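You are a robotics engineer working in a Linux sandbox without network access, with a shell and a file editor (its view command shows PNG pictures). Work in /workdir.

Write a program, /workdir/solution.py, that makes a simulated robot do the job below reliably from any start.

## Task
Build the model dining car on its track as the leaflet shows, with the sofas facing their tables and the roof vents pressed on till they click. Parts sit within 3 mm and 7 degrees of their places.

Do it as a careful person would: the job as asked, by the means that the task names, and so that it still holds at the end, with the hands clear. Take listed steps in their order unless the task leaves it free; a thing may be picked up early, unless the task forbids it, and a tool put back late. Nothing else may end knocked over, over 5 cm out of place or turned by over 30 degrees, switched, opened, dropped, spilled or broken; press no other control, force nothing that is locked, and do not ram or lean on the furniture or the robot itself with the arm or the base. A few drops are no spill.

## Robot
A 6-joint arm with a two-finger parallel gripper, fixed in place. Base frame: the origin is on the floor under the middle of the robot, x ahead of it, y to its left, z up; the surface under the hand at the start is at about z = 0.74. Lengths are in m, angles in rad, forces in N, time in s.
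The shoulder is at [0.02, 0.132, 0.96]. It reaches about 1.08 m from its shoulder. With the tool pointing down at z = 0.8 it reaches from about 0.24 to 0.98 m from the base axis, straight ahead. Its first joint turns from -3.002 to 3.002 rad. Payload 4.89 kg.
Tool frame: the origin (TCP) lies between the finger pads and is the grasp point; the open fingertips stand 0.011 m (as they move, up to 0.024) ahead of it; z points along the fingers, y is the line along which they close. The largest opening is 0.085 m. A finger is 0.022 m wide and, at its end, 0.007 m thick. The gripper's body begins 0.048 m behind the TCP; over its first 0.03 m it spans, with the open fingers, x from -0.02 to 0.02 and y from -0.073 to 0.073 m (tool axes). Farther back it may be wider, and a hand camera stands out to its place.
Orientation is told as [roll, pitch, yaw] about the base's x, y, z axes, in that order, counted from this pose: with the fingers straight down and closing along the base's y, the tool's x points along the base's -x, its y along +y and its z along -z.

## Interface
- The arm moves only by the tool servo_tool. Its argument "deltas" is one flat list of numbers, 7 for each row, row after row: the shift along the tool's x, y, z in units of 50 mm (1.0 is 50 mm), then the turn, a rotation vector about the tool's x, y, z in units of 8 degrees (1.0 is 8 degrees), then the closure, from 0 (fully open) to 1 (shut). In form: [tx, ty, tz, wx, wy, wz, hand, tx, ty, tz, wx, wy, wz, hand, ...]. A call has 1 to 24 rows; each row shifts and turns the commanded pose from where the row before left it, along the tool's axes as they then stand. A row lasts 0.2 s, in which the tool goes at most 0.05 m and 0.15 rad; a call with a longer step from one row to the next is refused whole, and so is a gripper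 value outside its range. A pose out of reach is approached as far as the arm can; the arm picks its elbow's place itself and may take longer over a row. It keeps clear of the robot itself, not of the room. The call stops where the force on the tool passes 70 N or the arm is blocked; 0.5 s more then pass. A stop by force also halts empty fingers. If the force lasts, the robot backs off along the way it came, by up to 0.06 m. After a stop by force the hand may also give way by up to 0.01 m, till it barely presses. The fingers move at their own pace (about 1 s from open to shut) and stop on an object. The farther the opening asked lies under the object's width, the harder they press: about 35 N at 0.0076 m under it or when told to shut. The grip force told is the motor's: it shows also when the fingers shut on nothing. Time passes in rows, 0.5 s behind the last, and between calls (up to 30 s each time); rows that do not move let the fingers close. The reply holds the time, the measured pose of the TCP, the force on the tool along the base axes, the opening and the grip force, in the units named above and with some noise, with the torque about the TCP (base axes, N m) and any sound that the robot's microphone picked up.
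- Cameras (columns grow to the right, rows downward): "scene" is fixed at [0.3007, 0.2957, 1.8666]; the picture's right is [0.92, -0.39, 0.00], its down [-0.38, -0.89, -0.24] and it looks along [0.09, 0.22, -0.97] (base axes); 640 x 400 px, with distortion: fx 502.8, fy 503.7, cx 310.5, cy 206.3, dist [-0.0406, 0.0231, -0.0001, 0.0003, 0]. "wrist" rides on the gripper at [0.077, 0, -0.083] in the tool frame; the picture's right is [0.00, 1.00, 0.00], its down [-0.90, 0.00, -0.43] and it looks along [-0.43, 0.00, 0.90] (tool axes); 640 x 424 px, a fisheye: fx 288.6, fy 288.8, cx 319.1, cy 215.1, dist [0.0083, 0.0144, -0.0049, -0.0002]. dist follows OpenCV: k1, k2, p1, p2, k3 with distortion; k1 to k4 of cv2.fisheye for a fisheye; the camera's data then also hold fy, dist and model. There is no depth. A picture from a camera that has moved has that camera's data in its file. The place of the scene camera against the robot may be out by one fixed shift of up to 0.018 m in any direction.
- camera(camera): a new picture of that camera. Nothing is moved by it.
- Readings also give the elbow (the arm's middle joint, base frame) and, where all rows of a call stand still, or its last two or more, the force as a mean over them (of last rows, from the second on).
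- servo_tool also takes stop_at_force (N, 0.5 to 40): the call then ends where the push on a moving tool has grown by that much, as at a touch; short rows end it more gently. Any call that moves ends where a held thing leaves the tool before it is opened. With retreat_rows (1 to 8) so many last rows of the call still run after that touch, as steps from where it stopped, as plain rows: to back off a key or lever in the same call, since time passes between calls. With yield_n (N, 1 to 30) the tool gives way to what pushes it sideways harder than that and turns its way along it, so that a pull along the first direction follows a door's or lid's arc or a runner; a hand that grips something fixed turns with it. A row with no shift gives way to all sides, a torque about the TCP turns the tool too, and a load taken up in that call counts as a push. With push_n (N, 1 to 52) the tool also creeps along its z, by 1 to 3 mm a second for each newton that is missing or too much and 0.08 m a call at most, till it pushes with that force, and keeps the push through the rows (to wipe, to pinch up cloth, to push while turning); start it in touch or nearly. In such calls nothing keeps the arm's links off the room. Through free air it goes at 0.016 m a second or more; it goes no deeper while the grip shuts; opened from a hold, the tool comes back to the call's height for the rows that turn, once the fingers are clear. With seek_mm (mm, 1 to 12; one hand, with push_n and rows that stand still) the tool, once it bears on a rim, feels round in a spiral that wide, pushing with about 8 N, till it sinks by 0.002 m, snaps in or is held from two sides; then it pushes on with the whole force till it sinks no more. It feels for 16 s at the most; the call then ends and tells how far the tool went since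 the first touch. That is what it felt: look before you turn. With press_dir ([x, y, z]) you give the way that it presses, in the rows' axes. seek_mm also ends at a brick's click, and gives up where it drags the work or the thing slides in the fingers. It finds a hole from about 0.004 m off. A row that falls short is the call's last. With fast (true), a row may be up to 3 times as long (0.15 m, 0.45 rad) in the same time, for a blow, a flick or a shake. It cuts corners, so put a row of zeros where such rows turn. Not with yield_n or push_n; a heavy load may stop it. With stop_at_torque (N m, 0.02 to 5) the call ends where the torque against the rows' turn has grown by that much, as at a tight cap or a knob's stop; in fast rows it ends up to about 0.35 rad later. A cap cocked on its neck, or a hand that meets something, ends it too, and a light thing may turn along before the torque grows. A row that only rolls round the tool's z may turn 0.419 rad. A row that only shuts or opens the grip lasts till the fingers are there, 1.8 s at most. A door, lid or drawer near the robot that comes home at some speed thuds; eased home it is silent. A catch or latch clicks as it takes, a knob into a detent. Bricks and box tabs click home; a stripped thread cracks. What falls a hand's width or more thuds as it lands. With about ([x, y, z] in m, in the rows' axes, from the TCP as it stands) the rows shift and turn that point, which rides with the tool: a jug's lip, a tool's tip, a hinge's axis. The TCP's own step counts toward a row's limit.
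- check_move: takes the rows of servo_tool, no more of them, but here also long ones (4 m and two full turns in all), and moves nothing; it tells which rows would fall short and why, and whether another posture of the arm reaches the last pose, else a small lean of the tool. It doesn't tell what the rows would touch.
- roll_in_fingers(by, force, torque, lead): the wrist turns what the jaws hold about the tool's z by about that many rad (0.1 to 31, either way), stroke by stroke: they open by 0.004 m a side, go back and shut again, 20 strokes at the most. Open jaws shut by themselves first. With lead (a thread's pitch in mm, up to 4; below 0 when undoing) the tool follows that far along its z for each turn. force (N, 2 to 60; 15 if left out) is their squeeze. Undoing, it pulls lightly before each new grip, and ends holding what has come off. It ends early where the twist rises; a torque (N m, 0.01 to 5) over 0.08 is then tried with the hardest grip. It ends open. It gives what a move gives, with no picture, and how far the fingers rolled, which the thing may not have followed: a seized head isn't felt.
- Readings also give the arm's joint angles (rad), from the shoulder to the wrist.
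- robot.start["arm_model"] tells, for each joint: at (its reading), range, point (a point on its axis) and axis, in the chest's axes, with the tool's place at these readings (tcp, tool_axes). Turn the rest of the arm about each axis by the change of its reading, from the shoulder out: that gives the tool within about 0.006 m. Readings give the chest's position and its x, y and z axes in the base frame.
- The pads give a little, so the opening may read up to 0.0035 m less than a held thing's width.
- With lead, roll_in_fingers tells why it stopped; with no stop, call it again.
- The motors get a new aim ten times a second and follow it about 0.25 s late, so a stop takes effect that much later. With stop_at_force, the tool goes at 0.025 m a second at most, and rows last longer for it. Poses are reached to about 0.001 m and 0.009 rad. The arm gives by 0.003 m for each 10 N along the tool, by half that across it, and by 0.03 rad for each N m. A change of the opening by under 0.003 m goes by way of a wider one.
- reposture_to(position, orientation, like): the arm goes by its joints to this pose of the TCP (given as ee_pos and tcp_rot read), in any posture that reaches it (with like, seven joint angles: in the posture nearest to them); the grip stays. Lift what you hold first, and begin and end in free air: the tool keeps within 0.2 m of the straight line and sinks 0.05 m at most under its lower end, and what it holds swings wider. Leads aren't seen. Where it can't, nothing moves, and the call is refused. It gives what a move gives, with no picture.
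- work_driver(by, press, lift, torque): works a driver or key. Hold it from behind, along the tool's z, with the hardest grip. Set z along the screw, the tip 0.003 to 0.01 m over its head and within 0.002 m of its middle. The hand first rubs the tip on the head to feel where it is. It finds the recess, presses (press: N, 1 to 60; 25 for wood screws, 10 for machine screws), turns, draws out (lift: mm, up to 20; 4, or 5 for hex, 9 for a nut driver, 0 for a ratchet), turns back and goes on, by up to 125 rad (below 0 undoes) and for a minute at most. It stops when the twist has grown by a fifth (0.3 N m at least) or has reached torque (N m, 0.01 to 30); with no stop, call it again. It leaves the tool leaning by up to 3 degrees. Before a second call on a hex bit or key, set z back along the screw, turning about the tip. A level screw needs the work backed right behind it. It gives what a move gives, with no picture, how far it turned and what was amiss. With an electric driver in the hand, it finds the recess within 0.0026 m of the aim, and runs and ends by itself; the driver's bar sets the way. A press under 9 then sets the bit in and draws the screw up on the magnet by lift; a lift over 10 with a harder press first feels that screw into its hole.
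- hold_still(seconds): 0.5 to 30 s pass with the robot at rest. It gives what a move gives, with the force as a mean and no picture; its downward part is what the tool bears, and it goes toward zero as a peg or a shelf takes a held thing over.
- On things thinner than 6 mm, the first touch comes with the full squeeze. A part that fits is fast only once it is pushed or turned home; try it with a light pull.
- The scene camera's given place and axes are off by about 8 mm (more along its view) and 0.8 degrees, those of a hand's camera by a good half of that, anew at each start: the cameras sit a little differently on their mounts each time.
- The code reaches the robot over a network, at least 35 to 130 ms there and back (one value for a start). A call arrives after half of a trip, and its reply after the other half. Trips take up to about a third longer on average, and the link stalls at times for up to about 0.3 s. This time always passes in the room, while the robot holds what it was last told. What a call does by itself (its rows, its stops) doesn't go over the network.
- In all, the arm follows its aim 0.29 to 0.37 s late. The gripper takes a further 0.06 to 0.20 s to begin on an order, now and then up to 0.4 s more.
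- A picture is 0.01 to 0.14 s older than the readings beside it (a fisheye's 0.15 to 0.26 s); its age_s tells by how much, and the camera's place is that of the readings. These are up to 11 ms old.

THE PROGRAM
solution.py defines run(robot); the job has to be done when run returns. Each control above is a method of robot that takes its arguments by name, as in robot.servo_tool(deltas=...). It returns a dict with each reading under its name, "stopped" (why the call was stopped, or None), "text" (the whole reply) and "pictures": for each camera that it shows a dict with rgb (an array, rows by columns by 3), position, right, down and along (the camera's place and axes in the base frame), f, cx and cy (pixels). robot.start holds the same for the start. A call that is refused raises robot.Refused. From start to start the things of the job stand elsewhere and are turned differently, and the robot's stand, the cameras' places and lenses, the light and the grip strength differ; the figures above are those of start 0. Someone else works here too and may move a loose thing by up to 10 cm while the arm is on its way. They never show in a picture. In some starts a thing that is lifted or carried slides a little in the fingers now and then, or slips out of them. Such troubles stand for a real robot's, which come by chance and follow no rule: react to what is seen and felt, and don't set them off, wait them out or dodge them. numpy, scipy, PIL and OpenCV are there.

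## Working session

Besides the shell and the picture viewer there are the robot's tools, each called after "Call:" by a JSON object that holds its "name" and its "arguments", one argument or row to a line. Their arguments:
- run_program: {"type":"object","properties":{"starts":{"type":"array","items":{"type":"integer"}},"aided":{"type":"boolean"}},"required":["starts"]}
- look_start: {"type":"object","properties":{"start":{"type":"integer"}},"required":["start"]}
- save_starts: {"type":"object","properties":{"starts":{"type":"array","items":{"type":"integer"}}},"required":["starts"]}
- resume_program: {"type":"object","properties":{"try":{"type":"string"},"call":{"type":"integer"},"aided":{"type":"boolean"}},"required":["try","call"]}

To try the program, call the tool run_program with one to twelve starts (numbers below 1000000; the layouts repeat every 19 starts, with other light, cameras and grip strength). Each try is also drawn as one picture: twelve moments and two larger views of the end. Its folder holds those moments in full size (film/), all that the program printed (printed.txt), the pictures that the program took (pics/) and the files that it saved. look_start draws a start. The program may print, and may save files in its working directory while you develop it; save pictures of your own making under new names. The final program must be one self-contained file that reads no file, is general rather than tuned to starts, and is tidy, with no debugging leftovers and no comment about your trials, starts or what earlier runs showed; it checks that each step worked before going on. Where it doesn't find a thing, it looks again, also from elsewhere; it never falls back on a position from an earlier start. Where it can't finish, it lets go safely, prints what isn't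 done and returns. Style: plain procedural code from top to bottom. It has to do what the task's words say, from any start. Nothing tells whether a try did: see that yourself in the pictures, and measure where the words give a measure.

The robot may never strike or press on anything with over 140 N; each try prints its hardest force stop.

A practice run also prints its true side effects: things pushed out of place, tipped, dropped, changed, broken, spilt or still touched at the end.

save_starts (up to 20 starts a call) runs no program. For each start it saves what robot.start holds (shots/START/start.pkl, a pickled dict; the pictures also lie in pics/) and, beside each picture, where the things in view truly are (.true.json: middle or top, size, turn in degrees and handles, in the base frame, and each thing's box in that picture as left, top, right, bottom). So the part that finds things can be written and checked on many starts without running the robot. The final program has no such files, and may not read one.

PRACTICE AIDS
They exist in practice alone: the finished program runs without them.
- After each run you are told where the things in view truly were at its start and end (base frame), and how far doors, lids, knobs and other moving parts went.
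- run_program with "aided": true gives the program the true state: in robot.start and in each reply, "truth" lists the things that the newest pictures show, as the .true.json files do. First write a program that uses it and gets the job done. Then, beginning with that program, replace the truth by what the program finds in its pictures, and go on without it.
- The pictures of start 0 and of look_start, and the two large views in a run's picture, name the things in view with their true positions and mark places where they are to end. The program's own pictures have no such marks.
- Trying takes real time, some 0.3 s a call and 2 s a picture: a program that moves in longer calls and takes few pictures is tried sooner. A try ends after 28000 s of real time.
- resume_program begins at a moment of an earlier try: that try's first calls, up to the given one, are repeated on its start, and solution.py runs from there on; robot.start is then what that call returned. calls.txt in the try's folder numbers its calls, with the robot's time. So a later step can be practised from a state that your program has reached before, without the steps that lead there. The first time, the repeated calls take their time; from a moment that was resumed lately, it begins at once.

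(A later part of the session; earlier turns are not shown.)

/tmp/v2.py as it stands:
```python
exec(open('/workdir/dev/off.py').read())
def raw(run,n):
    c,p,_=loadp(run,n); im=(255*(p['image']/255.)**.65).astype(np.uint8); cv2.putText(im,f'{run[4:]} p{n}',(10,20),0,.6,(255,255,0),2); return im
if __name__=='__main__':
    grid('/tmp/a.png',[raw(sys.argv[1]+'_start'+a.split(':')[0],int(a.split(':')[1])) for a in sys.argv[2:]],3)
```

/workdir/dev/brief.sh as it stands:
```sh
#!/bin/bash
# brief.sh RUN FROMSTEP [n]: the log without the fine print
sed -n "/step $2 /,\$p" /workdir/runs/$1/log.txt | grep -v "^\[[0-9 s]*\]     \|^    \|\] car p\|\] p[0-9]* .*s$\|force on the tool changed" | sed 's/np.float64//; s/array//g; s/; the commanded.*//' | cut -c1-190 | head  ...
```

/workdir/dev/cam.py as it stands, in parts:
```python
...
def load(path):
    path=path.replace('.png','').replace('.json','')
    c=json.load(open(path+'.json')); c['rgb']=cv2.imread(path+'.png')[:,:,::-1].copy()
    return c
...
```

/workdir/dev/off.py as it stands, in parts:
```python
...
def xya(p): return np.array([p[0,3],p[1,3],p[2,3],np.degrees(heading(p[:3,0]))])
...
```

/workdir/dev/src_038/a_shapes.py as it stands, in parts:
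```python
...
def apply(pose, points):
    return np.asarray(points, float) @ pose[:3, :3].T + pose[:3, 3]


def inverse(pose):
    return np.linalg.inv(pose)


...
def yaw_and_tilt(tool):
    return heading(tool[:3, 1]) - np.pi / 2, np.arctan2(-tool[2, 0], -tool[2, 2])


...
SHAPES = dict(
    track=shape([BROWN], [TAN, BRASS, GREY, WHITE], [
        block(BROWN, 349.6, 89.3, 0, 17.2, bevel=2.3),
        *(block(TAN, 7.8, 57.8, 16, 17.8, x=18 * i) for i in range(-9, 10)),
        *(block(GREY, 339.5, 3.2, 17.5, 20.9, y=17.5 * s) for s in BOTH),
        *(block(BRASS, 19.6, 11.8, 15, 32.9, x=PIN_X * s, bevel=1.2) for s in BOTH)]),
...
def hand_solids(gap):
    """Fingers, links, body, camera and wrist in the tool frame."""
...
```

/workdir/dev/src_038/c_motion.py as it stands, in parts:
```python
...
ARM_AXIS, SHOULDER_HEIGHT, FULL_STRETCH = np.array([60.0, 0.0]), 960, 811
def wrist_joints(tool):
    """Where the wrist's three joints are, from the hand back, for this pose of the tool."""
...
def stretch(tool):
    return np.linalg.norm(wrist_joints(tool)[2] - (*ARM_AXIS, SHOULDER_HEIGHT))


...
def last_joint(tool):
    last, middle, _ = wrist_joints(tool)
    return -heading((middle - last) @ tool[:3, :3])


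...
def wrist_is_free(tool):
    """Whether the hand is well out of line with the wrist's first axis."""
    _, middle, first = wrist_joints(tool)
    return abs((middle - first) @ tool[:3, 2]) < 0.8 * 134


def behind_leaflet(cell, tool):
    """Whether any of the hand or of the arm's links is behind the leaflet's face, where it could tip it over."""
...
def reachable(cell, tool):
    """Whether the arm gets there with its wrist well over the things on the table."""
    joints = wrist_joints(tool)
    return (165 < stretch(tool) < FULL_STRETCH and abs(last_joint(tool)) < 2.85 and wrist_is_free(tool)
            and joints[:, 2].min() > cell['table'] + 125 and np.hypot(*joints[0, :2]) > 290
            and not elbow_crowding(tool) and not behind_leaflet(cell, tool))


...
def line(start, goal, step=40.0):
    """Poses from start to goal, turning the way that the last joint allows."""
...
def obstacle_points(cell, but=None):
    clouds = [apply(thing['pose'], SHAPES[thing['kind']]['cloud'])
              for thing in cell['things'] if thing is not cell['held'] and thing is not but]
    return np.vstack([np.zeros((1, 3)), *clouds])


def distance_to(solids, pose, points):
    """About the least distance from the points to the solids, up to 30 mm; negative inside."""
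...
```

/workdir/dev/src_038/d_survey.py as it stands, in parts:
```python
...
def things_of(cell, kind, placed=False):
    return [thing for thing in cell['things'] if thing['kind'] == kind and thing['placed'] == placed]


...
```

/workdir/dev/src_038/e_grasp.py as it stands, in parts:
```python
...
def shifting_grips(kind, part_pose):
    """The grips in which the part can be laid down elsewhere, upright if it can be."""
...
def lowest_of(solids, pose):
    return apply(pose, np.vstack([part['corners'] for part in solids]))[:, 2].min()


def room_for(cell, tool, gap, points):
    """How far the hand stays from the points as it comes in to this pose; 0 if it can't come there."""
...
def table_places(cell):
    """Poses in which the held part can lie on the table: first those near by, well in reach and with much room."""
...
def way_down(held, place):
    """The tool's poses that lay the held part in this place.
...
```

Call:
{"name": "run_program", "arguments": {
  "starts": [103,105,107,108,109,110,111,112,113,114,115,116],
  "aided": true
}}

```text
start 103: the program ran to its end; ended at 1315 s after 632 calls; force stops 0; side effects: none; picture: runs/039_start103/film.png
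truly, at the start (base frame, m): bogie middle [0.334, 0.638, 0.755], turned 154.0 degrees; bogie middle [0.664, 0.175, 0.755], turned 60.0 degrees; carriage floor middle [0.442, 0.37, 0.781], turned -48.0 degrees; model sofa middle [0.153, 0.8, 0.754], turned 116.0 degrees; model sofa middle [0.288, 0.763, 0.754], turned -143.0 degrees; model sofa middle [0.916, 0.35, 0.754], turned -16.0 degrees; model sofa middle [0.753, 0.33, 0.754], turned 64.0 degrees; model table middle [0.204, 0.623, 0.75], turned 168.0 degrees; model table middle [0.165, 0.584, 0.75], turned 53.0 degrees; model counter middle [0.281, 0.483, 0.759], turned -122.0 degrees; carriage end middle [0.79, 0.205, 0.765], turned -106.0 degrees; carriage end middle [0.837, 0.385, 0.765], turned 169.0 degrees; window wall middle [0.363, 0.802, 0.771], turned -42.0 degrees; window wall middle [0.396, 0.839, 0.771], turned -42.0 degrees; carriage roof middle [0.656, 0.535, 0.748], turned -46.0 degrees; roof vent middle [0.718, 0.125, 0.747], turned 105.0 degrees
truly, at the end (base frame, m): carriage floor middle [0.542, 0.47, 0.824], turned -45.0 degrees; carriage end middle [0.641, 0.372, 0.818], turned -45.0 degrees; carriage end middle [0.443, 0.568, 0.818], turned 136.0 degrees; window wall middle [0.526, 0.454, 0.818], turned -45.0 degrees; carriage roof middle [0.542, 0.47, 0.85], turned -45.0 degrees; roof vent middle [0.639, 0.373, 0.866], turned -119.0 degrees; roof vent middle [0.444, 0.567, 0.866], turned 150.0 degrees; track plinth middle [0.541, 0.47, 0.756], turned -45.0 degrees; leaflet middle [0.763, 0.691, 0.873], turned -47.0 degrees
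The bogie: it could not be taken.
The bogie: it slipped out of the fingers.
The counter: it slipped out of the fingers.
The sofa: it slipped out of the fingers.
The dining car is built.

start 105: the program ran to its end; ended at 1111 s after 524 calls; force stops 0; side effects: none; picture: runs/039_start105/film.png
truly, at the start (base frame, m): bogie middle [0.152, 0.445, 0.755], turned -53.0 degrees; bogie middle [0.539, 0.109, 0.755], turned -107.0 degrees; carriage floor middle [0.346, 0.302, 0.781], turned -50.0 degrees; model sofa middle [0.12, 0.644, 0.754], turned 82.0 degrees; model sofa middle [0.057, 0.492, 0.754], turned 4.0 degrees; model sofa middle [0.668, 0.01, 0.754], turned 133.0 degrees; model sofa middle [0.735, 0.238, 0.754], turned -65.0 degrees; model table middle [0.16, 0.585, 0.75], turned 77.0 degrees; model table middle [0.298, 0.238, 0.75], turned 51.0 degrees; model counter middle [0.061, 0.576, 0.759], turned 130.0 degrees; carriage end middle [0.655, 0.078, 0.765], turned 168.0 degrees; carriage end middle [0.678, 0.304, 0.765], turned 78.0 degrees; window wall middle [0.212, 0.722, 0.771], turned -41.0 degrees; window wall middle [0.245, 0.759, 0.771], turned -41.0 degrees; carriage roof middle [0.441, 0.513, 0.748], turned -46.0 degrees; roof vent middle [0.573, 0.375, 0.747], turned -151.0 degrees
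truly, at the end (base frame, m): carriage floor middle [0.399, 0.399, 0.824], turned -45.0 degrees; carriage end middle [0.3, 0.497, 0.818], turned 134.0 degrees; carriage end middle [0.498, 0.3, 0.818], turned -45.0 degrees; window wall middle [0.382, 0.382, 0.818], turned -45.0 degrees; carriage roof middle [0.399, 0.398, 0.85], turned -45.0 degrees; roof vent middle [0.497, 0.302, 0.866], turned -108.0 degrees; roof vent middle [0.302, 0.496, 0.866], turned -27.0 degrees; track plinth middle [0.4, 0.4, 0.756], turned -45.0 degrees; slotted rack middle [0.229, 0.74, 0.75], turned -41.0 degrees; leaflet middle [0.622, 0.599, 0.873], turned -42.0 degrees
The sofa: it slipped out of the fingers.
The sofa: it slipped out of the fingers.
The sofa: the arm did not get to where it had to go.
The vent: it slipped out of the fingers.
The dining car is built.

start 107: the program ran to its end; ended at 1670 s after 765 calls; force stops 0; side effects: none; picture: runs/039_start107/film.png
truly, at the start (base frame, m): bogie middle [0.179, 0.637, 0.755], turned -41.0 degrees; bogie middle [0.488, 0.336, 0.755], turned -126.0 degrees; carriage floor middle [0.354, 0.51, 0.781], turned -50.0 degrees; model sofa middle [0.288, 0.759, 0.754], turned 34.0 degrees; model sofa middle [0.19, 0.731, 0.754], turned -173.0 degrees; model sofa middle [0.333, 0.433, 0.754], turned 50.0 degrees; model sofa middle [0.701, 0.396, 0.754], turned 126.0 degrees; model table middle [0.184, 0.831, 0.75], turned -9.0 degrees; model table middle [0.499, 0.882, 0.75], turned 33.0 degrees; model counter middle [0.228, 0.504, 0.759], turned 76.0 degrees; carriage end middle [0.62, 0.396, 0.765], turned -26.0 degrees; carriage end middle [0.738, 0.226, 0.765], turned -165.0 degrees; window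 wall middle [0.286, 0.849, 0.771], turned -45.0 degrees; window wall middle [0.322, 0.884, 0.771], turned -45.0 degrees; carriage roof middle [0.601, 0.595, 0.748], turned 139.0 degrees; roof vent middle [0.601, 0.266, 0.747], turned 31.0 degrees
truly, at the end (base frame, m): carriage floor middle [0.435, 0.576, 0.824], turned -45.0 degrees; carriage end middle [0.534, 0.478, 0.818], turned -45.0 degrees; carriage end middle [0.336, 0.675, 0.818], turned 135.0 degrees; window wall middle [0.418, 0.561, 0.818], turned -45.0 degrees; carriage roof middle [0.435, 0.577, 0.85], turned 135.0 degrees; roof vent middle [0.337, 0.673, 0.866], turned -105.0 degrees; roof vent middle [0.532, 0.479, 0.866], turned 123.0 degrees; track plinth middle [0.435, 0.576, 0.756], turned -45.0 degrees; slotted rack middle [0.304, 0.867, 0.75], turned -45.0 degrees; leaflet middle [0.735, 0.737, 0.873], turned -48.0 degrees
The floor: it slipped out of the fingers.
The table: it slipped out of the fingers.
The sofa: it slipped out of the fingers.
The sofa: it could not be taken.
The end: it slipped out of the fingers.
The vent: it slipped out of the fingers.
The dining car is built.

start 108: the program ran to its end; ended at 1398 s after 659 calls; force stops 0; side effects: none; picture: runs/039_start108/film.png
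truly, at the start (base frame, m): bogie middle [0.263, 0.636, 0.755], turned 112.0 degrees; bogie middle [0.785, 0.241, 0.755], turned 92.0 degrees; carriage floor middle [0.412, 0.435, 0.781], turned -45.0 degrees; model sofa middle [0.311, 0.43, 0.754], turned 11.0 degrees; model sofa middle [0.136, 0.728, 0.754], turned 80.0 degrees; model sofa middle [0.575, 0.213, 0.754], turned 112.0 degrees; model sofa middle [0.4, 0.35, 0.754], turned 35.0 degrees; model table middle [0.304, 0.709, 0.75], turned 108.0 degrees; model table middle [0.208, 0.548, 0.75], turned -154.0 degrees; model counter middle [0.168, 0.62, 0.759], turned 156.0 degrees; carriage end middle [0.826, 0.381, 0.765], turned -82.0 degrees; carriage end middle [0.702, 0.359, 0.765], turned -19.0 degrees; window wall middle [0.322, 0.799, 0.771], turned -47.0 degrees; window wall middle [0.359, 0.833, 0.771], turned -47.0 degrees; carriage roof middle [0.593, 0.577, 0.748], turned -42.0 degrees; roof vent middle [0.685, 0.232, 0.747], turned 31.0 degrees
truly, at the end (base frame, m): carriage floor middle [0.506, 0.506, 0.824], turned -45.0 degrees; carriage end middle [0.408, 0.605, 0.818], turned 135.0 degrees; carriage end middle [0.605, 0.408, 0.818], turned -45.0 degrees; window wall middle [0.49, 0.49, 0.818], turned -45.0 degrees; carriage roof middle [0.506, 0.505, 0.85], turned -45.0 degrees; roof vent middle [0.409, 0.603, 0.866], turned -15.0 degrees; roof vent middle [0.604, 0.409, 0.866], turned 164.0 degrees; track plinth middle [0.506, 0.506, 0.756], turned -45.0 degrees; leaflet middle [0.634, 0.769, 0.873], turned -46.0 degrees; slotted rack middle [0.341, 0.816, 0.75], turned -47.0 degrees
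The bogie: it slipped out of the fingers.
The table: it slipped out of the fingers.
The wall: it slipped out of the fingers.
The dining car is built.

start 109: the program ran to its end; ended at 1293 s after 656 calls; force stops 0; side effects: none; picture: runs/039_start109/film.png
truly, at the start (base frame, m): bogie middle [0.165, 0.542, 0.755], turned -5.0 degrees; bogie middle [0.64, 0.163, 0.755], turned -31.0 degrees; carriage floor middle [0.368, 0.359, 0.781], turned -46.0 degrees; model sofa middle [0.244, 0.578, 0.754], turned -70.0 degrees; model sofa middle [0.065, 0.59, 0.754], turned -92.0 degrees; model sofa middle [0.794, 0.228, 0.754], turned -125.0 degrees; model sofa middle [0.372, 0.222, 0.754], turned 50.0 degrees; model table middle [0.171, 0.702, 0.75], turned -34.0 degrees; model table middle [0.386, 0.625, 0.75], turned 176.0 degrees; model counter middle [0.45, 0.765, 0.759], turned 85.0 degrees; carriage end middle [0.613, 0.297, 0.765], turned 153.0 degrees; carriage end middle [0.585, 0.048, 0.765], turned -5.0 degrees; window wall middle [0.24, 0.743, 0.771], turned -45.0 degrees; window wall middle [0.275, 0.778, 0.771], turned -45.0 degrees; carriage roof middle [0.555, 0.484, 0.748], turned -45.0 degrees; roof vent middle [0.557, 0.171, 0.747], turned -171.0 degrees
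truly, at the end (base frame, m): carriage floor middle [0.436, 0.434, 0.824], turned -45.0 degrees; carriage end middle [0.535, 0.336, 0.818], turned -45.0 degrees; carriage end middle [0.337, 0.533, 0.818], turned 135.0 degrees; window wall middle [0.419, 0.418, 0.818], turned -45.0 degrees; carriage roof middle [0.436, 0.435, 0.85], turned -45.0 degrees; roof vent middle [0.533, 0.337, 0.866], turned -41.0 degrees; roof vent middle [0.339, 0.532, 0.866], turned -158.0 degrees; track plinth middle [0.435, 0.435, 0.756], turned -45.0 degrees; slotted rack middle [0.257, 0.76, 0.75], turned -45.0 degrees; leaflet middle [0.685, 0.625, 0.873], turned -30.0 degrees
The bogie: it slipped out of the fingers.
The table: it slipped out of the fingers.
The sofa: it slipped out of the fingers.
The dining car is built.

start 110: the program ran to its end; ended at 670 s after 306 calls; force stops 0; side effects: none; picture: runs/039_start110/film.png
truly, at the start (base frame, m): bogie middle [0.23, 0.574, 0.755], turned -25.0 degrees; bogie middle [0.89, 0.394, 0.755], turned -156.0 degrees; carriage floor middle [0.426, 0.398, 0.781], turned 120.0 degrees; model sofa middle [0.21, 0.728, 0.754], turned 111.0 degrees; model sofa middle [0.481, 0.946, 0.754], turned -75.0 degrees; model sofa middle [0.692, 0.236, 0.754], turned -55.0 degrees; model sofa middle [0.678, 0.085, 0.754], turned 174.0 degrees; model table middle [0.469, 0.725, 0.75], turned -152.0 degrees; model table middle [0.294, 0.635, 0.75], turned -112.0 degrees; model counter middle [0.331, 0.675, 0.759], turned 60.0 degrees; carriage end middle [0.572, 0.209, 0.765], turned -145.0 degrees; carriage end middle [0.744, 0.298, 0.765], turned -61.0 degrees; window wall middle [0.3, 0.81, 0.771], turned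 -37.0 degrees; window wall middle [0.33, 0.85, 0.771], turned -37.0 degrees; carriage roof middle [0.65, 0.558, 0.748], turned -45.0 degrees; roof vent middle [0.678, 0.365, 0.747], turned 92.0 degrees
truly, at the end (base frame, m): bogie middle [0.427, 0.585, 0.776], turned -45.0 degrees; bogie middle [0.585, 0.427, 0.776], turned -45.0 degrees; carriage floor middle [0.506, 0.506, 0.824], turned 135.0 degrees; model sofa middle [0.474, 0.538, 0.807], turned -45.0 degrees; model sofa middle [0.484, 0.949, 0.754], turned -63.0 degrees; model sofa middle [0.539, 0.473, 0.807], turned 135.0 degrees; model sofa middle [0.576, 0.436, 0.807], turned -45.0 degrees; model table middle [0.558, 0.454, 0.803], turned -45.0 degrees; model table middle [0.456, 0.557, 0.803], turned 135.0 degrees; model counter middle [0.506, 0.506, 0.812], turned -45.0 degrees; carriage end middle [0.572, 0.209, 0.765], turned -145.0 degrees; carriage end middle [0.744, 0.298, 0.765], turned -61.0 degrees; window wall middle [0.3, 0.81, 0.771], turned -37.0 degrees; window wall middle [0.33, 0.85, 0.771], turned -37.0 degrees; carriage roof middle [0.65, 0.558, 0.748], turned -45.0 degrees; roof vent middle [0.678, 0.365, 0.747], turned 92.0 degrees
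The bogie: it slipped out of the fingers.
The bogie: it slipped out of the fingers.
The counter: it slipped out of the fingers.
The sofa: there is no room to lay it down.
The sofa: there is no room to lay it down.
The sofa: there is no room to lay it down.
The sofa: there is no room to lay it down.
The sofa: there is no room to lay it down.
The sofa: there is no room to lay it down.
The sofa: there is no room to lay it down.
The sofa: there is no room to lay it down.
The sofa: there is no room to lay it down.
The sofa: there is no room to lay it down.
The sofa: there is no room to lay it down.
The sofa: there is no room to lay it down.
The sofa: there is no room to lay it down.
The sofa: there is no room to lay it down.
Not finished: the sofa could not be put in its place. Not in place: sofa, end, end, wall, wall, roof, vent, vent
While clearing away: there is no room to lay it down.
While clearing away: there is no room to lay it down.

start 111: the program ran to its end; ended at 1346 s after 681 calls; force stops 0; side effects: none; picture: runs/039_start111/film.png
truly, at the start (base frame, m): bogie middle [0.504, 0.443, 0.755], turned -97.0 degrees; bogie middle [0.444, -0.228, 0.755], turned -114.0 degrees; carriage floor middle [0.459, 0.08, 0.781], turned -85.0 degrees; model sofa middle [0.506, 0.347, 0.754], turned 115.0 degrees; model sofa middle [0.39, 0.27, 0.754], turned -40.0 degrees; model sofa middle [0.572, -0.309, 0.754], turned -51.0 degrees; model sofa middle [0.428, -0.134, 0.754], turned 70.0 degrees; model table middle [0.447, 0.355, 0.75], turned -164.0 degrees; model table middle [0.38, 0.075, 0.75], turned -127.0 degrees; model counter middle [0.437, 0.537, 0.759], turned -1.0 degrees; carriage end middle [0.483, -0.322, 0.765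], turned 25.0 degrees; carriage end middle [0.635, -0.222, 0.765], turned -174.0 degrees; window wall middle [0.659, 0.395, 0.771], turned -86.0 degrees; window wall middle [0.709, 0.398, 0.771], turned -86.0 degrees; carriage roof middle [0.659, 0.057, 0.748], turned -91.0 degrees; roof vent middle [0.697, -0.139, 0.747], turned 70.0 degrees
truly, at the end (base frame, m): carriage floor middle [0.564, 0.1, 0.824], turned -90.0 degrees; carriage end middle [0.564, 0.24, 0.818], turned 90.0 degrees; window wall middle [0.541, 0.1, 0.818], turned -90.0 degrees; carriage roof middle [0.565, 0.099, 0.85], turned -90.0 degrees; roof vent middle [0.564, 0.238, 0.866], turned 10.0 degrees; roof vent middle [0.565, -0.037, 0.866], turned -86.0 degrees; track plinth middle [0.565, 0.1, 0.756], turned -90.0 degrees; slotted rack middle [0.684, 0.397, 0.75], turned -86.0 degrees; leaflet middle [0.894, 0.1, 0.873], turned -96.0 degrees
The bogie: it could not be taken.
The bogie: it slipped out of the fingers.
The counter: it slipped out of the fingers.
The wall: it slipped out of the fingers.
The dining car is built.

start 112: the program ran to its end; ended at 1517 s after 699 calls; force stops 0; side effects: none; picture: runs/039_start112/film.png
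truly, at the start (base frame, m): bogie middle [0.569, 0.527, 0.755], turned 59.0 degrees; bogie middle [0.685, -0.299, 0.755], turned -135.0 degrees; carriage floor middle [0.532, 0.128, 0.781], turned -88.0 degrees; model sofa middle [0.536, 0.655, 0.754], turned 12.0 degrees; model sofa middle [0.576, 0.433, 0.754], turned 126.0 degrees; model sofa middle [0.499, -0.069, 0.754], turned 15.0 degrees; model sofa middle [0.69, -0.086, 0.754], turned -99.0 degrees; model table middle [0.536, 0.367, 0.75], turned -175.0 degrees; model table middle [0.48, 0.54, 0.75], turned -42.0 degrees; model counter middle [0.476, 0.328, 0.759], turned -125.0 degrees; carriage end middle [0.778, -0.14, 0.765], turned -99.0 degrees; carriage end middle [0.508, -0.298, 0.765], turned -21.0 degrees; window wall middle [0.693, 0.523, 0.771], turned -98.0 degrees; window wall middle [0.742, 0.516, 0.771], turned -98.0 degrees; carriage roof middle [0.8, 0.166, 0.748], turned -97.0 degrees; roof vent middle [0.796, -0.022, 0.747], turned 49.0 degrees
truly, at the end (base frame, m): carriage floor middle [0.665, 0.151, 0.824], turned -90.0 degrees; carriage end middle [0.665, 0.291, 0.818], turned 90.0 degrees; window wall middle [0.641, 0.152, 0.818], turned -90.0 degrees; carriage roof middle [0.665, 0.151, 0.85], turned -90.0 degrees; roof vent middle [0.665, 0.014, 0.866], turned 103.0 degrees; roof vent middle [0.665, 0.289, 0.866], turned 76.0 degrees; track plinth middle [0.665, 0.15, 0.756], turned -90.0 degrees; slotted rack middle [0.722, 0.519, 0.75], turned -99.0 degrees; leaflet middle [0.988, 0.241, 0.873], turned -89.0 degrees
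The bogie: it slipped out of the fingers.
The table: it slipped out of the fingers.
The sofa: it slipped out of the fingers.
The sofa: it slipped out of the fingers.
The sofa: it slipped out of the fingers.
The wall: it slipped out of the fingers.
The vent: it slipped out of the fingers.
The dining car is built.

start 113: the program ran to its end; ended at 1089 s after 537 calls; force stops 0; side effects: none; picture: runs/039_start113/film.png
truly, at the start (base frame, m): bogie middle [0.215, 0.69, 0.755], turned 68.0 degrees; bogie middle [0.542, 0.301, 0.755], turned 79.0 degrees; carriage floor middle [0.356, 0.452, 0.781], turned 133.0 degrees; model sofa middle [0.139, 0.967, 0.754], turned -47.0 degrees; model sofa middle [0.077, 0.768, 0.754], turned 71.0 degrees; model sofa middle [0.488, 0.197, 0.754], turned 93.0 degrees; model sofa middle [0.396, 0.294, 0.754], turned -128.0 degrees; model table middle [0.125, 0.817, 0.75], turned -96.0 degrees; model table middle [0.145, 0.652, 0.75], turned 150.0 degrees; model counter middle [0.121, 0.574, 0.759], turned -141.0 degrees; carriage end middle [0.624, 0.442, 0.765], turned -180.0 degrees; carriage end middle [0.68, 0.127, 0.765], turned -146.0 degrees; window wall middle [0.26, 0.829, 0.771], turned -44.0 degrees; window wall middle [0.295, 0.865, 0.771], turned -44.0 degrees; carriage roof middle [0.567, 0.622, 0.748], turned -46.0 degrees; roof vent middle [0.709, 0.416, 0.747], turned -105.0 degrees
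truly, at the end (base frame, m): carriage floor middle [0.398, 0.541, 0.824], turned 135.0 degrees; carriage end middle [0.299, 0.64, 0.818], turned 136.0 degrees; carriage end middle [0.497, 0.442, 0.818], turned -45.0 degrees; window wall middle [0.382, 0.524, 0.818], turned -45.0 degrees; carriage roof middle [0.398, 0.541, 0.85], turned -45.0 degrees; roof vent middle [0.496, 0.444, 0.866], turned -6.0 degrees; roof vent middle [0.301, 0.638, 0.866], turned -78.0 degrees; track plinth middle [0.399, 0.541, 0.756], turned -45.0 degrees; leaflet middle [0.591, 0.826, 0.873], turned -42.0 degrees
The bogie: it slipped out of the fingers.
The floor: it slipped out of the fingers.
The table: it could not be taken.
The table: it slipped out of the fingers.
The dining car is built.

start 114: the program ran to its end; ended at 1287 s after 637 calls; force stops 0; side effects: none; picture: runs/039_start114/film.png
truly, at the start (base frame, m): bogie middle [0.188, 0.695, 0.755], turned 7.0 degrees; bogie middle [0.856, 0.302, 0.755], turned -71.0 degrees; carriage floor middle [0.405, 0.365, 0.781], turned 146.0 degrees; model sofa middle [0.309, 0.634, 0.754], turned -124.0 degrees; model sofa middle [0.286, 0.58, 0.754], turned 147.0 degrees; model sofa middle [0.622, 0.254, 0.754], turned -11.0 degrees; model sofa middle [0.657, 0.317, 0.754], turned 159.0 degrees; model table middle [0.378, 0.847, 0.75], turned -158.0 degrees; model table middle [0.251, 0.534, 0.75], turned 142.0 degrees; model counter middle [0.065, 0.66, 0.759], turned 31.0 degrees; carriage end middle [0.598, 0.154, 0.765], turned 78.0 degrees; carriage end middle [0.7, 0.21, 0.765], turned 175.0 degrees; window wall middle [0.304, 0.757, 0.771], turned -45.0 degrees; window wall middle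 [0.339, 0.792, 0.771], turned -45.0 degrees; carriage roof middle [0.559, 0.544, 0.748], turned -44.0 degrees; roof vent middle [0.673, 0.536, 0.747], turned -158.0 degrees
truly, at the end (base frame, m): carriage floor middle [0.471, 0.47, 0.824], turned 136.0 degrees; carriage end middle [0.371, 0.567, 0.818], turned 135.0 degrees; carriage end middle [0.571, 0.372, 0.818], turned -46.0 degrees; window wall middle [0.454, 0.453, 0.818], turned -44.0 degrees; carriage roof middle [0.47, 0.469, 0.85], turned -44.0 degrees; roof vent middle [0.373, 0.566, 0.866], turned 125.0 degrees; roof vent middle [0.569, 0.373, 0.866], turned -173.0 degrees; track plinth middle [0.47, 0.47, 0.756], turned -45.0 degrees; leaflet middle [0.659, 0.759, 0.873], turned -39.0 degrees
The bogie: it slipped out of the fingers.
The floor: it slipped out of the fingers.
The sofa: it slipped out of the fingers.
The vent: it slipped out of the fingers.
The dining car is built.

start 115: the program ran to its end; ended at 1067 s after 529 calls; force stops 0; side effects: none; picture: runs/039_start115/film.png
truly, at the start (base frame, m): bogie middle [0.503, 0.558, 0.755], turned 48.0 degrees; bogie middle [0.481, -0.216, 0.755], turned 72.0 degrees; carriage floor middle [0.466, 0.073, 0.781], turned -85.0 degrees; model sofa middle [0.508, 0.472, 0.754], turned -134.0 degrees; model sofa middle [0.578, 0.459, 0.754], turned 107.0 degrees; model sofa middle [0.69, -0.256, 0.754], turned 168.0 degrees; model sofa middle [0.551, -0.281, 0.754], turned -44.0 degrees; model table middle [0.523, 0.281, 0.75], turned -135.0 degrees; model table middle [0.453, 0.358, 0.75], turned 13.0 degrees; model counter middle [0.548, 0.407, 0.759], turned 175.0 degrees; carriage end middle [0.613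, -0.408, 0.765], turned -69.0 degrees; carriage end middle [0.584, -0.2, 0.765], turned -60.0 degrees; window wall middle [0.727, 0.423, 0.771], turned -95.0 degrees; window wall middle [0.777, 0.418, 0.771], turned -95.0 degrees; carriage roof middle [0.754, 0.05, 0.748], turned -95.0 degrees; roof vent middle [0.613, -0.264, 0.747], turned -11.0 degrees
truly, at the end (base frame, m): carriage floor middle [0.615, 0.1, 0.824], turned -90.0 degrees; carriage end middle [0.614, 0.239, 0.818], turned 89.0 degrees; carriage end middle [0.616, -0.04, 0.818], turned -90.0 degrees; window wall middle [0.591, 0.099, 0.818], turned -90.0 degrees; carriage roof middle [0.615, 0.1, 0.85], turned -90.0 degrees; roof vent middle [0.615, -0.038, 0.866], turned 166.0 degrees; roof vent middle [0.615, 0.237, 0.866], turned 179.0 degrees; track plinth middle [0.615, 0.1, 0.756], turned -90.0 degrees; slotted rack middle [0.752, 0.421, 0.75], turned -95.0 degrees; leaflet middle [0.937, 0.006, 0.873], turned -95.0 degrees
The floor: it slipped out of the fingers.
The table: it slipped out of the fingers.
The sofa: it could not be taken.
The vent: it slipped out of the fingers.
The dining car is built.

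start 116: the program ran to its end; ended at 1678 s after 751 calls; force stops 0; side effects: none; picture: runs/039_start116/film.png
truly, at the start (base frame, m): bogie middle [0.165, 0.49, 0.755], turned -39.0 degrees; bogie middle [0.614, 0.292, 0.755], turned 72.0 degrees; carriage floor middle [0.324, 0.359, 0.781], turned -45.0 degrees; model sofa middle [0.269, 0.597, 0.754], turned -166.0 degrees; model sofa middle [0.124, 0.817, 0.754], turned -69.0 degrees; model sofa middle [0.672, -0.03, 0.754], turned -12.0 degrees; model sofa middle [0.602, 0.145, 0.754], turned 23.0 degrees; model table middle [0.484, 0.705, 0.75], turned -96.0 degrees; model table middle [0.074, 0.574, 0.75], turned -9.0 degrees; model counter middle [0.181, 0.566, 0.759], turned -176.0 degrees; carriage end middle [0.672, 0.225, 0.765], turned 52.0 degrees; carriage end middle [0.49, 0.163, 0.765], turned 73.0 degrees; window wall middle [0.277, 0.721, 0.771], turned -43.0 degrees; window wall middle [0.311, 0.758, 0.771], turned -43.0 degrees; carriage roof middle [0.525, 0.527, 0.748], turned -33.0 degrees; roof vent middle [0.643, 0.377, 0.747], turned 78.0 degrees
truly, at the end (base frame, m): carriage floor middle [0.436, 0.435, 0.824], turned -45.0 degrees; carriage end middle [0.535, 0.337, 0.818], turned -45.0 degrees; carriage end middle [0.337, 0.535, 0.818], turned 135.0 degrees; window wall middle [0.42, 0.419, 0.818], turned -45.0 degrees; carriage roof middle [0.435, 0.436, 0.85], turned -45.0 degrees; roof vent middle [0.533, 0.338, 0.866], turned 158.0 degrees; roof vent middle [0.339, 0.533, 0.866], turned 17.0 degrees; track plinth middle [0.435, 0.435, 0.756], turned -45.0 degrees; slotted rack middle [0.294, 0.74, 0.75], turned -43.0 degrees
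The bogie: it could not be taken.
The bogie: it slipped out of the fingers.
The sofa: it slipped out of the fingers.
The sofa: it slipped out of the fingers.
The sofa: the arm did not get to where it had to go.
The sofa: it could not be taken.
The sofa: it could not be taken.
The end: it slipped out of the fingers.
The wall: it slipped out of the fingers.
The wall: it slipped out of the fingers.
The dining car is built.
```

```bash
cd /workdir; dev/brief.sh 039_start110 9 14 | cut -c1-260; cat /tmp/q2.py; grep -h "SHIFT" runs/0[23]*/log.txt | grep -E "stretch (79|80|81)" | cut -c1-170 | head -20
```

```text
[290 604s] ===== step 9 sofa (-98, 0, 53, 0) real 599
[294 612s] found sofa [481.98 945.48 740.29 104.59] tilt 0 TRUE d [-1.   0.5 -0.7] yaw -75.0 tilt 0
[294 612s] grip of 8 0.0s None
[294 612s] grip of 2175 2.6s ('SHIFT', [-153.0, -45.0], 18, (35.6), ([ 0.  , 21.32, 26.85]), 'cost 16.8', 'stretch 811')
[302 632s] pick p072 gap 18.2 F [0.13 0.07 0.25] [ 0.4  -0.   -0.79 -0.    0.48 -0.  ] TRUE d [2.2 3.6 0.3] yaw -63.0 tilt 1
[302 632s] MISHAP sofa there is no room to lay it down (next t15) tool [462.35 937.74 766.3   27.02] line ['g', 'set_down', 'choose_place']
[302 632s] MISHAP sofa there is no room to lay it down (next t16) tool [462.35 937.74 766.3   27.02] line ['g', 'set_down', 'choose_place']
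[302 632s] MISHAP sofa there is no room to lay it down (next t17) tool [462.35 937.74 766.3   27.02] line ['g', 'set_down', 'choose_place']
[302 632s] MISHAP sofa there is no room to lay it down (next t18) tool [462.35 937.74 766.3   27.02] line ['g', 'set_down', 'choose_place']
[302 632s] MISHAP sofa there is no room to lay it down (next t19) tool [462.35 937.74 766.3   27.02] line ['g', 'set_down', 'choose_place']
[302 632s] MISHAP sofa there is no room to lay it down (next t20) tool [462.35 937.74 766.3   27.02] line ['g', 'set_down', 'choose_place']
[302 632s] MISHAP sofa there is no room to lay it down (next t21) tool [462.35 937.74 766.3   27.02] line ['g', 'set_down', 'choose_place']
[302 632s] MISHAP sofa there is no room to lay it down (next t22) tool [462.35 937.74 766.3   27.02] line ['g', 'set_down', 'choose_place']
[302 632s] MISHAP sofa there is no room to lay it down (next t23) tool [462.35 937.74 766.3   27.02] line ['g', 'set_down', 'choose_place']
exec(open('/workdir/dev/off.py').read())
def show(g): return None if g is None else ('SHIFT' if g['rest'] is not None else 'fit', np.degrees(yaw_and_tilt(g['pose']@g['way'][0])).round().tolist(), g['width'], g['opening'], g['tool'][:3,3], round(g['cost'],1))
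# RUN:TRY:KIND:STEP  (state at the start of a try, with the lost part put where it was lost)
for a in sys.argv[1:]:
    run,n,kind,si=a.split(':'); c=pickle.load(open(f'/workdir/runs/{run}/t{int(n):02d}.pkl','rb'))['cell']
    t=dict(kind=kind,pose=c['lost'].pop(kind),placed=False); c['things'].append(t)
    t0=time.time(); g=choose_grip(c,t,seat_of(c,*STEPS[int(si)])); print(a,xya(t['pose']),'tilt',np.degrees(np.arccos(t['pose'][2,2])).round(),show(g),'%.1fs'%(time.time()-t0))
    for k in range(4):
        t0=time.time(); W=ways_out(c,t); T=c['track']['pose'][:3,:3]; print('  ways out (track axes)',[(T.T@w).round()[:2].tolist() for w in W[:5]],'%.1fs'%(time.time()-t0))
        others=obstacle_points(c,but=t)
        tools = list(islice((tool for tool in pressing_poses(t) if room_for(c, tool, 0, others) > 3), 60))
        r=next(((s,tool) for s,tool in product(W[:40],tools) if all(room_for(c, at(*share * s) @ tool, 0, others) > 3 for share in (1, 0.7, 0.35))),None)
        print('  tools',len(tools), r and ((T.T@r[0]).round(), np.degrees(yaw_and_tilt(r[1])).round()),'%.1fs'%(time.time()-t0))
        if not r: break
        t['pose']=at(*r[0])@t['pose']; g=choose_grip(c,t,seat_of(c,*STEPS[int(si)])); print('  then',show(g))
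        if g: break
[34 94s] grip of 2730 2.1s ('SHIFT', [24.0, 0.0], 0, 46, 57, array([-8.98,  0.  , 27.95]), 'cost 6.1', 'stretch 801')
[154 368s] grip of 2780 0.9s ('SHIFT', [69.0, 15.0], 0, 24, 35, array([ 0.  ,  6.37, 31.96]), 'cost 4.5', 'stretch 805')
[175 413s] grip of 2780 0.5s ('SHIFT', [6.0, 30.0], 36, np.int64(47), array([-11.94,   0.  ,  27.32]), 'cost 5.9', 'stretch 801')
[169 435s] grip of 2780 0.8s ('SHIFT', [69.0, 15.0], 24, np.int64(35), array([ 0.  ,  6.38, 31.94]), 'cost 4.5', 'stretch 805')
[435 950s] grip of 2 0.0s ('SHIFT', [-41.0, -60.0], 58, 69, array([111.69,   0.  ,  20.88]), 'cost -19.3', 'stretch 792')
[266 664s] grip of 2175 1.2s ('SHIFT', [-152.0, -45.0], 18, np.float64(35.6), array([ 0.  , 17.32, 26.85]), 'cost 14.8', 'stretch 810')
[434 1016s] grip of 106 1.6s ('SHIFT', [-239.0, -0.0], 49.6, 60.6, array([ 0.  , 19.64, 24.8 ]), 'cost 2.6', 'stretch 796')
[494 1200s] grip of 2 0.1s ('SHIFT', [-41.0, -60.0], 58, 69, array([111.69,   0.  ,  20.88]), 'cost -19.3', 'stretch 792')
[207 497s] grip of 2175 8.0s ('SHIFT', [-152.0, -45.0], 18, np.float64(35.6), array([ 0.  , 17.32, 26.85]), 'cost 14.8', 'stretch 810')
[170 419s] grip of 2780 1.7s ('SHIFT', [69.0, 15.0], 24, np.int64(35), array([ 0.  ,  2.38, 27.94]), 'cost 3.6', 'stretch 807')
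[164 319s] grip of 2780 0.1s ('SHIFT', [69.0, 15.0], 24, np.int64(35), array([ 0.  ,  6.38, 31.94]), 'cost 4.5', 'stretch 804')
[29 63s] grip of 2730 0.4s ('SHIFT', [24.0, 0.0], 46, np.int64(57), array([-8.98,  0.  , 27.95]), 'cost 6.1', 'stretch 801')
[294 612s] grip of 2175 2.6s ('SHIFT', [-153.0, -45.0], 18, np.float64(35.6), array([ 0.  , 21.32, 26.85]), 'cost 16.8', 'stretch 811')
```

```bash
cd /workdir; cat > /tmp/q5.py <<'EOF'
exec(open('/workdir/dev/off.py').read())
c=pickle.load(open('/workdir/runs/039_start110/t15.pkl','rb'))['cell']; h=c['held']
def wf(t):
    _,m,f=wrist_joints(t); return abs((m-f)@t[:3,2])/134
print('wrist measure now',wf(c['aim']),'planned',wf(h['grip']['pose']@h['grip']['way'][0]), 'stretch',stretch(c['aim']), 'last',last_joint(c['aim']))
P=table_places(c); print(len(P)); pts=obstacle_points(c)
n=0
for p in P[:400:20]:
    w=way_down(h,p)[0]; print(xya(p),'max wf %.3f'%max(map(wf,line(c['aim'],w,100))),'first %.3f'%wf(line(c['aim'],w,100)[0]),'reach',reachable(c,w),'room',room_for(c,w,h['grip']['width']+9,pts),'low %.2f'%(lowest_of(hand_solids(h['grip']['width']+9),w)-c['table']))
EOF
python /tmp/q5.py
```

```text
wrist measure now 0.4424118590315531 planned 0.4362124499028919 stretch 811.972123769322 last -2.6284877319539515
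5493
[265.95 717.67 740.31 104.98] max wf 0.624 first 0.490 reach True room 0.0 low 1.48
[223.53 731.83 740.31 104.98] max wf 0.645 first 0.497 reach True room 0.0 low 1.48
[265.95 717.67 740.31  14.98] max wf 0.707 first 0.517 reach False room 0.0 low 1.48
[251.8  703.53 740.31 164.98] max wf 0.708 first 0.514 reach False room 0.0 low 1.48
[294.22 689.38 740.31 -15.02] max wf 0.708 first 0.512 reach False room 0.0 low 1.48
[ 237.66  717.68  740.31 -165.02] max wf 0.708 first 0.515 reach True room 0.0 low 1.48
[251.81 731.82 740.31  14.98] max wf 0.707 first 0.517 reach False room 0.0 low 1.48
[237.66 717.68 740.31 -15.02] max wf 0.708 first 0.514 reach False room 0.0 low 1.48
[ 280.08  675.24  740.31 -135.02] max wf 0.708 first 0.514 reach True room 0.0 low 1.48
[ 237.65  689.4   740.31 -165.02] max wf 0.708 first 0.515 reach True room 0.0 low 1.48
[ 265.93  661.1   740.31 -165.02] max wf 0.708 first 0.514 reach True room 0.0 low 1.48
[223.51 675.26 740.31 164.98] max wf 0.708 first 0.514 reach False room 0.0 low 1.48
[251.78 646.96 740.31  44.98] max wf 0.707 first 0.515 reach True room 0.0 low 1.48
[294.23 717.66 740.31 104.98] max wf 0.609 first 0.501 reach True room 0.0 low 1.48
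[251.79 675.25 740.31 -45.02] max wf 0.708 first 0.514 reach True room 0.0 low 1.48
[209.36 661.12 740.31  44.98] max wf 0.707 first 0.517 reach True room 0.0 low 1.48
[336.64 675.22 740.31  14.98] max wf 0.708 first 0.514 reach True room 0.0 low 1.48
[265.92 632.82 740.31 -15.02] max wf 0.708 first 0.513 reach True room 0.0 low 1.48
[209.37 689.41 740.31 -45.02] max wf 0.708 first 0.515 reach True room 0.0 low 1.48
[251.77 618.68 740.31  14.98] max wf 0.707 first 0.516 reach True room 0.0 low 1.48
```

```bash
cd /workdir; for s in 105 116; do grep -n -B9 -A3 "did not get" runs/039_start$s/log.txt | grep -v "^[0-9]*-\[[0-9 s]*\]      " | cut -c1-250; echo; done; grep -B4 "could not be taken" runs/039_start116/log.txt | cut -c1-250 | tail -12
```

```text
155-[244 494s] pick p054 gap 36.1 F [-0.26 -0.07  0.12] [-0.43  0.   -1.04  0.   -2.    0.  ] TRUE d [ 0.9 -0.9  0.2] yaw 82.0 tilt 0
156-[245 496s] TEST DROP sofa [301.86 440.34 827.74 -45.23] track [-97.2  -40.18  87.32] 22 23
157-[247 501s] MISHAP sofa it slipped out of the fingers (next t12) tool [330.2  468.95 852.3  -45.41] line ['insert', 'travel', 'partial', 'set_opening', 'g', 'g', 'follow', 'note_reading', 'note_reading']
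158-[257 524s] p058 [289. 280. 898.  -4.] 0.3s
159-[257 524s] p058 [289. 280. 898.  -4.] 0.3s
160-[257 524s] p058 [289. 280. 898.  -4.] 0.3s
161-[257 524s] LOCATE p055-058 25s [329.83 469.26 827.42 -45.41] -> (array([271.63, 261.42, 749.37, -40.31]), 'tilt 90', np.float64(1.9087710409978853), 'TRUE d [ 0.5 -0.6 -0.4] yaw 169.0 tilt 90')
162-[257 524s] found sofa [271.63 261.42 749.37 -40.31] tilt 90 TRUE d [ 0.5 -0.6 -0.4] yaw 169.0 tilt 90
163-[257 524s] grip of 1435 0.1s ('SHIFT', [-51.0, 30.0], 36, np.int64(47), array([18.39,  0.  , 23.54]), 'cost 10.3', 'stretch 271')
164:[259 536s] MISHAP sofa the arm did not get to where it had to go (next t13) tool [ 267.8   283.55  831.1  -134.51] line ['g', 'g', 'pick_up', 'travel']
165-[262 540s] p059 [ 271.  261.  864. -136.] 0.3s
166-[262 540s] found sofa [271.58 261.52 749.37 -39.72] tilt 90 TRUE d [ 0.5 -0.7 -0.4] yaw 169.0 tilt 90
167-[262 540s] grip of 1435 0.1s ('SHIFT', [-51.0, 30.0], 36, np.int64(47), array([18.39,  0.  , 23.54]), 'cost 10.3', 'stretch 271')

167-[270 570s] car p063 floor [-0.16 -0.27 -1.3 ]
168-[270 570s] CHECK p063 sofa True vs seat [-0.22 -0.36 -3.89] TRUE d [-0.2 -0.5 -0.9] yaw -45.0 tilt 0
169-[270 570s] ===== step 9 sofa (-98, 0, 53, 0) real 547
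170-[273 577s] p064 [673. -32. 854. 177.] 0.2s
171-[273 577s] found sofa [671.98 -29.37 740.46 167.4 ] tilt 0 TRUE d [ 0.  -0.6 -0.9] yaw -12.0 tilt 0
172-[273 577s] grip of 8 0.0s ('fit', [-13.0, 0.0], 36, 47, array([ 0.  ,  0.  , 25.92]), 'cost 3.8', 'stretch 500')
173-[282 592s] pick p065 gap 36.1 F [0.11 0.03 0.05] [-0.24  0.    0.22  0.   -3.    0.  ] TRUE d [ 0.1 -1.7  0.1] yaw -13.0 tilt 0
174-[283 598s] MISHAP sofa it slipped out of the fingers (next t14) tool [430.86 296.55 822.5  -93.03] line ['insert', 'insert', 'travel', 'g', 'g', 'follow', 'note_reading', 'note_reading']
175-[284 598s] STOPPED stopped in row 1: the held thing left the tool; the commanded pose is now the measured one [0.2, -0.1, 0.0]
176:[285 600s] MISHAP sofa the arm did not get to where it had to go (next t15) tool [430.76 296.45 822.5  -93.08] line ['g', 'find_part', 'g', 'locate', 'overview', 'look_from', 'travel']
177-[288 606s] p066 [ 364.  364. 1045. -135.] 0.4s
178-[290 610s] p067 [ 554.  554. 1045. -135.] 0.9s
179-[292 614s] p068 [ 138.  676. 1044. -102.] 0.8s

--
[296 623s] p069 [ 676.  138. 1045. -168.] 0.4s +sofa(446,305,-95|1.55) +vent(692,365,0|1.23) +vent(644,383,6|1.15) -vent(644,377,3|1.69) -vent(690,360,0|1.51)
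[299 629s] p070 [ 446.  305.  854. -146.] 0.4s
[299 629s] found sofa [445.97 308.23 740.46 -93.86] tilt 0 TRUE d [ 0.   1.8 -5.9] yaw -42.0 tilt 90
[299 629s] grip of 8 0.0s ('fit', [-94.0, -0.0], 36, 47, array([ 0.  ,  0.  , 25.92]), 'cost 2.3', 'stretch 379')
[303 639s] MISHAP sofa it could not be taken (next t16) tool [445.26 308.75 800.7   86.03] line ['g', 'g', 'pick_up']
--
[340 725s] p081 [426. 256. 897. -16.] 0.3s
[340 725s] LOCATE p078-081 25s [ 402.76  251.83  749.41 -105.03] -> (array([402.58, 250.77, 749.41,  97.33]), 'tilt 90', np.float64(1.6966742418255534), 'TRUE d [ 0.4 -0.6 -0.4] yaw 1.0 tilt 90')
[340 725s] found sofa [402.58 250.77 749.41  97.33] tilt 90 TRUE d [ 0.4 -0.6 -0.4] yaw 1.0 tilt 90
[340 725s] grip of 1435 0.3s ('SHIFT', [-81.0, 30.0], 36, np.float64(60.2), array([18.39,  0.  , 23.54]), 'cost 19.3', 'stretch 399')
[350 754s] MISHAP sofa it could not be taken (next t18) tool [403.66 282.55 782.1   99.73] line ['g', 'g', 'pick_up']
```

```bash
cd /workdir; grep -h -B1 "row [0-9]*: the held thing left" runs/0[23]*/log.txt | grep -c MISHAP; grep -h "MISHAP" runs/03*/log.txt | sed 's/.*MISHAP //; s/ (next.*line//' | grep -v slipped | sort | uniq -c | sort -rn | cut -c1-200 | head -24; cat > /tmp/q6.py <<'EOF'
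exec(open('/workdir/dev/off.py').read())
c=pickle.load(open('/workdir/runs/039_start110/t14.pkl','rb'))['cell']; t=things_of(c,'sofa')[0]; pts=obstacle_points(c)
G=shifting_grips('sofa',t['pose']); ok=[]
import collections; why=collections.Counter()
for g in G:
    tool=g['pose']@g['way'][0]
    if stretch(tool)>FULL_STRETCH: why['stretch']+=1; continue
    k=('last' if abs(last_joint(tool))>2.85 else '')+(' wrist' if not wrist_is_free(tool) else '')+(' low' if wrist_joints(tool)[:,2].min()<c['table']+125 else '')+(' leaf' if behind_leaflet(c,tool) else '')
    r=room_for(c,tool,min(g['width']+g['spares'][1],85),pts); why[k or ('room' if r<1.5 else 'ok')]+=1
    if r>1.5: ok.append((round(g['cost']+abs(last_joint(tool)),1),np.degrees(yaw_and_tilt(tool)).round().tolist(),g['width'],round(g['spares'][0],1),round(stretch(tool)),round(r,1),round(last_joint(tool),2)))
print(why); ok.sort()
for o in ok[:6]+ok[6::12]: print(*o)
EOF
python /tmp/q6.py
```

```text
2
     14 sofa there is no room to lay it down ['g', 'set_down', 'choose_place']
     14 sofa the arm did not get to where it had to go ['set_down', 'g', 'set_down', 'travel']
     13 wall there is no room to lay it down ['set_down', 'g', 'set_down']
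     13 counter there is no way to get at it ['g', 'drag_clear']
     11 sofa it could not be taken ['g', 'g', 'pick_up']
     11 roof the arm did not get to where it had to go ['set_down', 'g', 'set_down', 'travel']
     10 wall the arm did not get to where it had to go ['inspect_car', 'look_from', 'travel']
      7 table it would not go in ['insert', 'insert']
      6 bogie it could not be taken ['g', 'g', 'pick_up']
      4 table it could not be taken ['g', 'g', 'pick_up']
      3 wall it could not be taken ['g', 'g', 'pick_up']
      3 floor it could not be taken ['g', 'g', 'pick_up']
      2 vent it could not be taken ['g', 'g', 'pick_up']
      2 table the arm did not get to where it had to go ['g', 'find_part', 'look_at', 'look_from', 'travel']
      2 table the arm did not get to where it had to go ['g', 'find_part', 'g', 'locate', 'look_from', 'travel']
      2 table it does not seem to sit right []
      2 roof the arm did not get to where it had to go ['measure_ends', 'look_from', 'travel']
      1 wall the arm did not get to where it had to go ['g', 'find_part', 'g', 'locate', 'look_from', 'travel']
      1 wall it does not seem to sit right []
      1 wall it did not come to bear on the ends ['insert', 'insert', 'g', 'level_wall']
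      1 the arm did not get to where it had to go
      1 table the arm did not get to where it had to go ['set_down', 'g', 'set_down', 'travel']
      1 table the arm did not get to where it had to go ['g', 'g', 'pick_up', 'travel']
      1 table the arm did not get to where it had to go ['g', 'find_part', 'search_table', 'overview', 'look_from', 'travel']
Counter({'stretch': 2003, ' leaf': 96, ' low leaf': 36, 'last low leaf': 18, 'last low': 10, 'ok': 10, ' low': 1, 'room': 1})
18.6 [-141.0, -45.0] 18 24.2 795 2.3 -2.84
18.8 [-154.0, -45.0] 18 17.6 810 3.4 -2.62
20.4 [-141.0, -45.0] 18 24.2 797 3.2 -2.84
20.7 [-141.0, -45.0] 18 24.2 793 2.3 -2.83
20.9 [-154.0, -45.0] 18 17.6 810 3.2 -2.62
21.2 [-141.0, -45.0] 18 24.2 800 2.7 -2.84
22.7 [-141.0, -45.0] 18 24.2 792 2.6 -2.83
```

```bash
cd /workdir; cat >> /tmp/q6.py <<'EOF'
L=things_of(c,'leaflet',True)[0]; print('sofa in leaflet frame',xya(inverse(L['pose'])@t['pose']))
seen=set()
for g in G:
    tool=g['pose']@g['way'][0]
    if stretch(tool)>FULL_STRETCH+8: continue
    key=(tuple(np.degrees(yaw_and_tilt(tool)).round().tolist()),g['width'])
    if key in seen: continue
    seen.add(key)
    joints = np.vstack([wrist_joints(tool), (*ARM_AXIS, SHOULDER_HEIGHT)])
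    links = apply(inverse(L['pose']),np.linspace(joints[:-1], joints[1:], 12).reshape(-1, 3))
    hand = apply(inverse(L['pose'])@tool, np.vstack([part['corners'] for part in hand_solids(40)]))
    b=lambda P,gi: P[(abs(P[:,0]) < 210 + gi) & (P[:,1] > 0.577 * P[:,2] - gi) & (P[:,2] < 257 + gi)]
    print(key,'str',round(stretch(tool)),'last %.2f'%last_joint(tool),'wz',round(joints[:3,2].min()-740),'hand',b(hand,0)[:2].round().tolist(),'links',b(links,55)[:1].round().tolist(),'dist %.1f'%distance_to(hand_solids(g['width']+g['spares'][1]),tool,apply(L['pose'],SHAPES['leaflet']['cloud'])))
EOF
python /tmp/q6.py | tail -n +9; python /tmp/v2.py 039 110:71 110:72
```

```text
sofa in leaflet frame [-267.95   51.87    0.    150.61]
((-269.0, 30.0), 36) str 815 last -0.58 wz 195 hand [[-205.0, 66.0, 41.0], [-201.0, 62.0, 49.0]] links [] dist -18.1
((78.0, 30.0), 36) str 808 last -0.35 wz 190 hand [[-202.0, 53.0, 41.0], [-200.0, 48.0, 49.0]] links [] dist -17.1
((-76.0, -60.0), 36) str 795 last 2.50 wz 74 hand [[-199.0, 72.0, 23.0], [-204.0, 74.0, 52.0]] links [] dist -15.9
((-64.0, -60.0), 36) str 817 last 2.20 wz 93 hand [[-206.0, 84.0, 23.0], [-198.0, 82.0, 27.0]] links [] dist -26.0
((-89.0, -60.0), 36) str 777 last 2.73 wz 64 hand [[-206.0, 67.0, 47.0], [-196.0, 58.0, 23.0]] links [] dist -16.7
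((-102.0, -60.0), 36) str 764 last 2.91 wz 59 hand [[-203.0, 55.0, 47.0], [-195.0, 44.0, 23.0]] links [] dist -17.5
((-76.0, -45.0), 36) str 800 last 2.37 wz 146 hand [[-203.0, 74.0, 33.0], [-197.0, 71.0, 40.0]] links [] dist -16.4
((-89.0, -45.0), 36) str 783 last 2.62 wz 136 hand [[-199.0, 61.0, 33.0], [-208.0, 69.0, 60.0]] links [] dist -17.7
((-102.0, -45.0), 36) str 773 last 2.83 wz 130 hand [[-209.0, 63.0, 52.0], [-198.0, 47.0, 33.0]] links [] dist -16.1
((-64.0, -45.0), 36) str 817 last 2.09 wz 162 hand [[-203.0, 82.0, 33.0], [-196.0, 79.0, 40.0]] links [] dist -19.1
((-89.0, -30.0), 36) str 815 last 2.56 wz 195 hand [[-205.0, 66.0, 41.0], [-201.0, 62.0, 49.0]] links [] dist -18.1
((-102.0, -30.0), 36) str 808 last 2.79 wz 190 hand [[-202.0, 53.0, 41.0], [-200.0, 48.0, 49.0]] links [] dist -17.1
((39.0, 30.0), 18) str 817 last 0.35 wz 191 hand [] links [] dist 14.6
((-154.0, -60.0), 18) str 816 last -2.74 wz 64 hand [] links [] dist 25.5
((-141.0, -60.0), 18) str 791 last -2.91 wz 60 hand [] links [] dist 16.7
((-154.0, -45.0), 18) str 815 last -2.62 wz 136 hand [] links [] dist 20.5
((-141.0, -45.0), 18) str 795 last -2.84 wz 130 hand [] links [] dist 12.2
((-141.0, -30.0), 18) str 817 last -2.79 wz 191 hand [] links [] dist 14.6
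```

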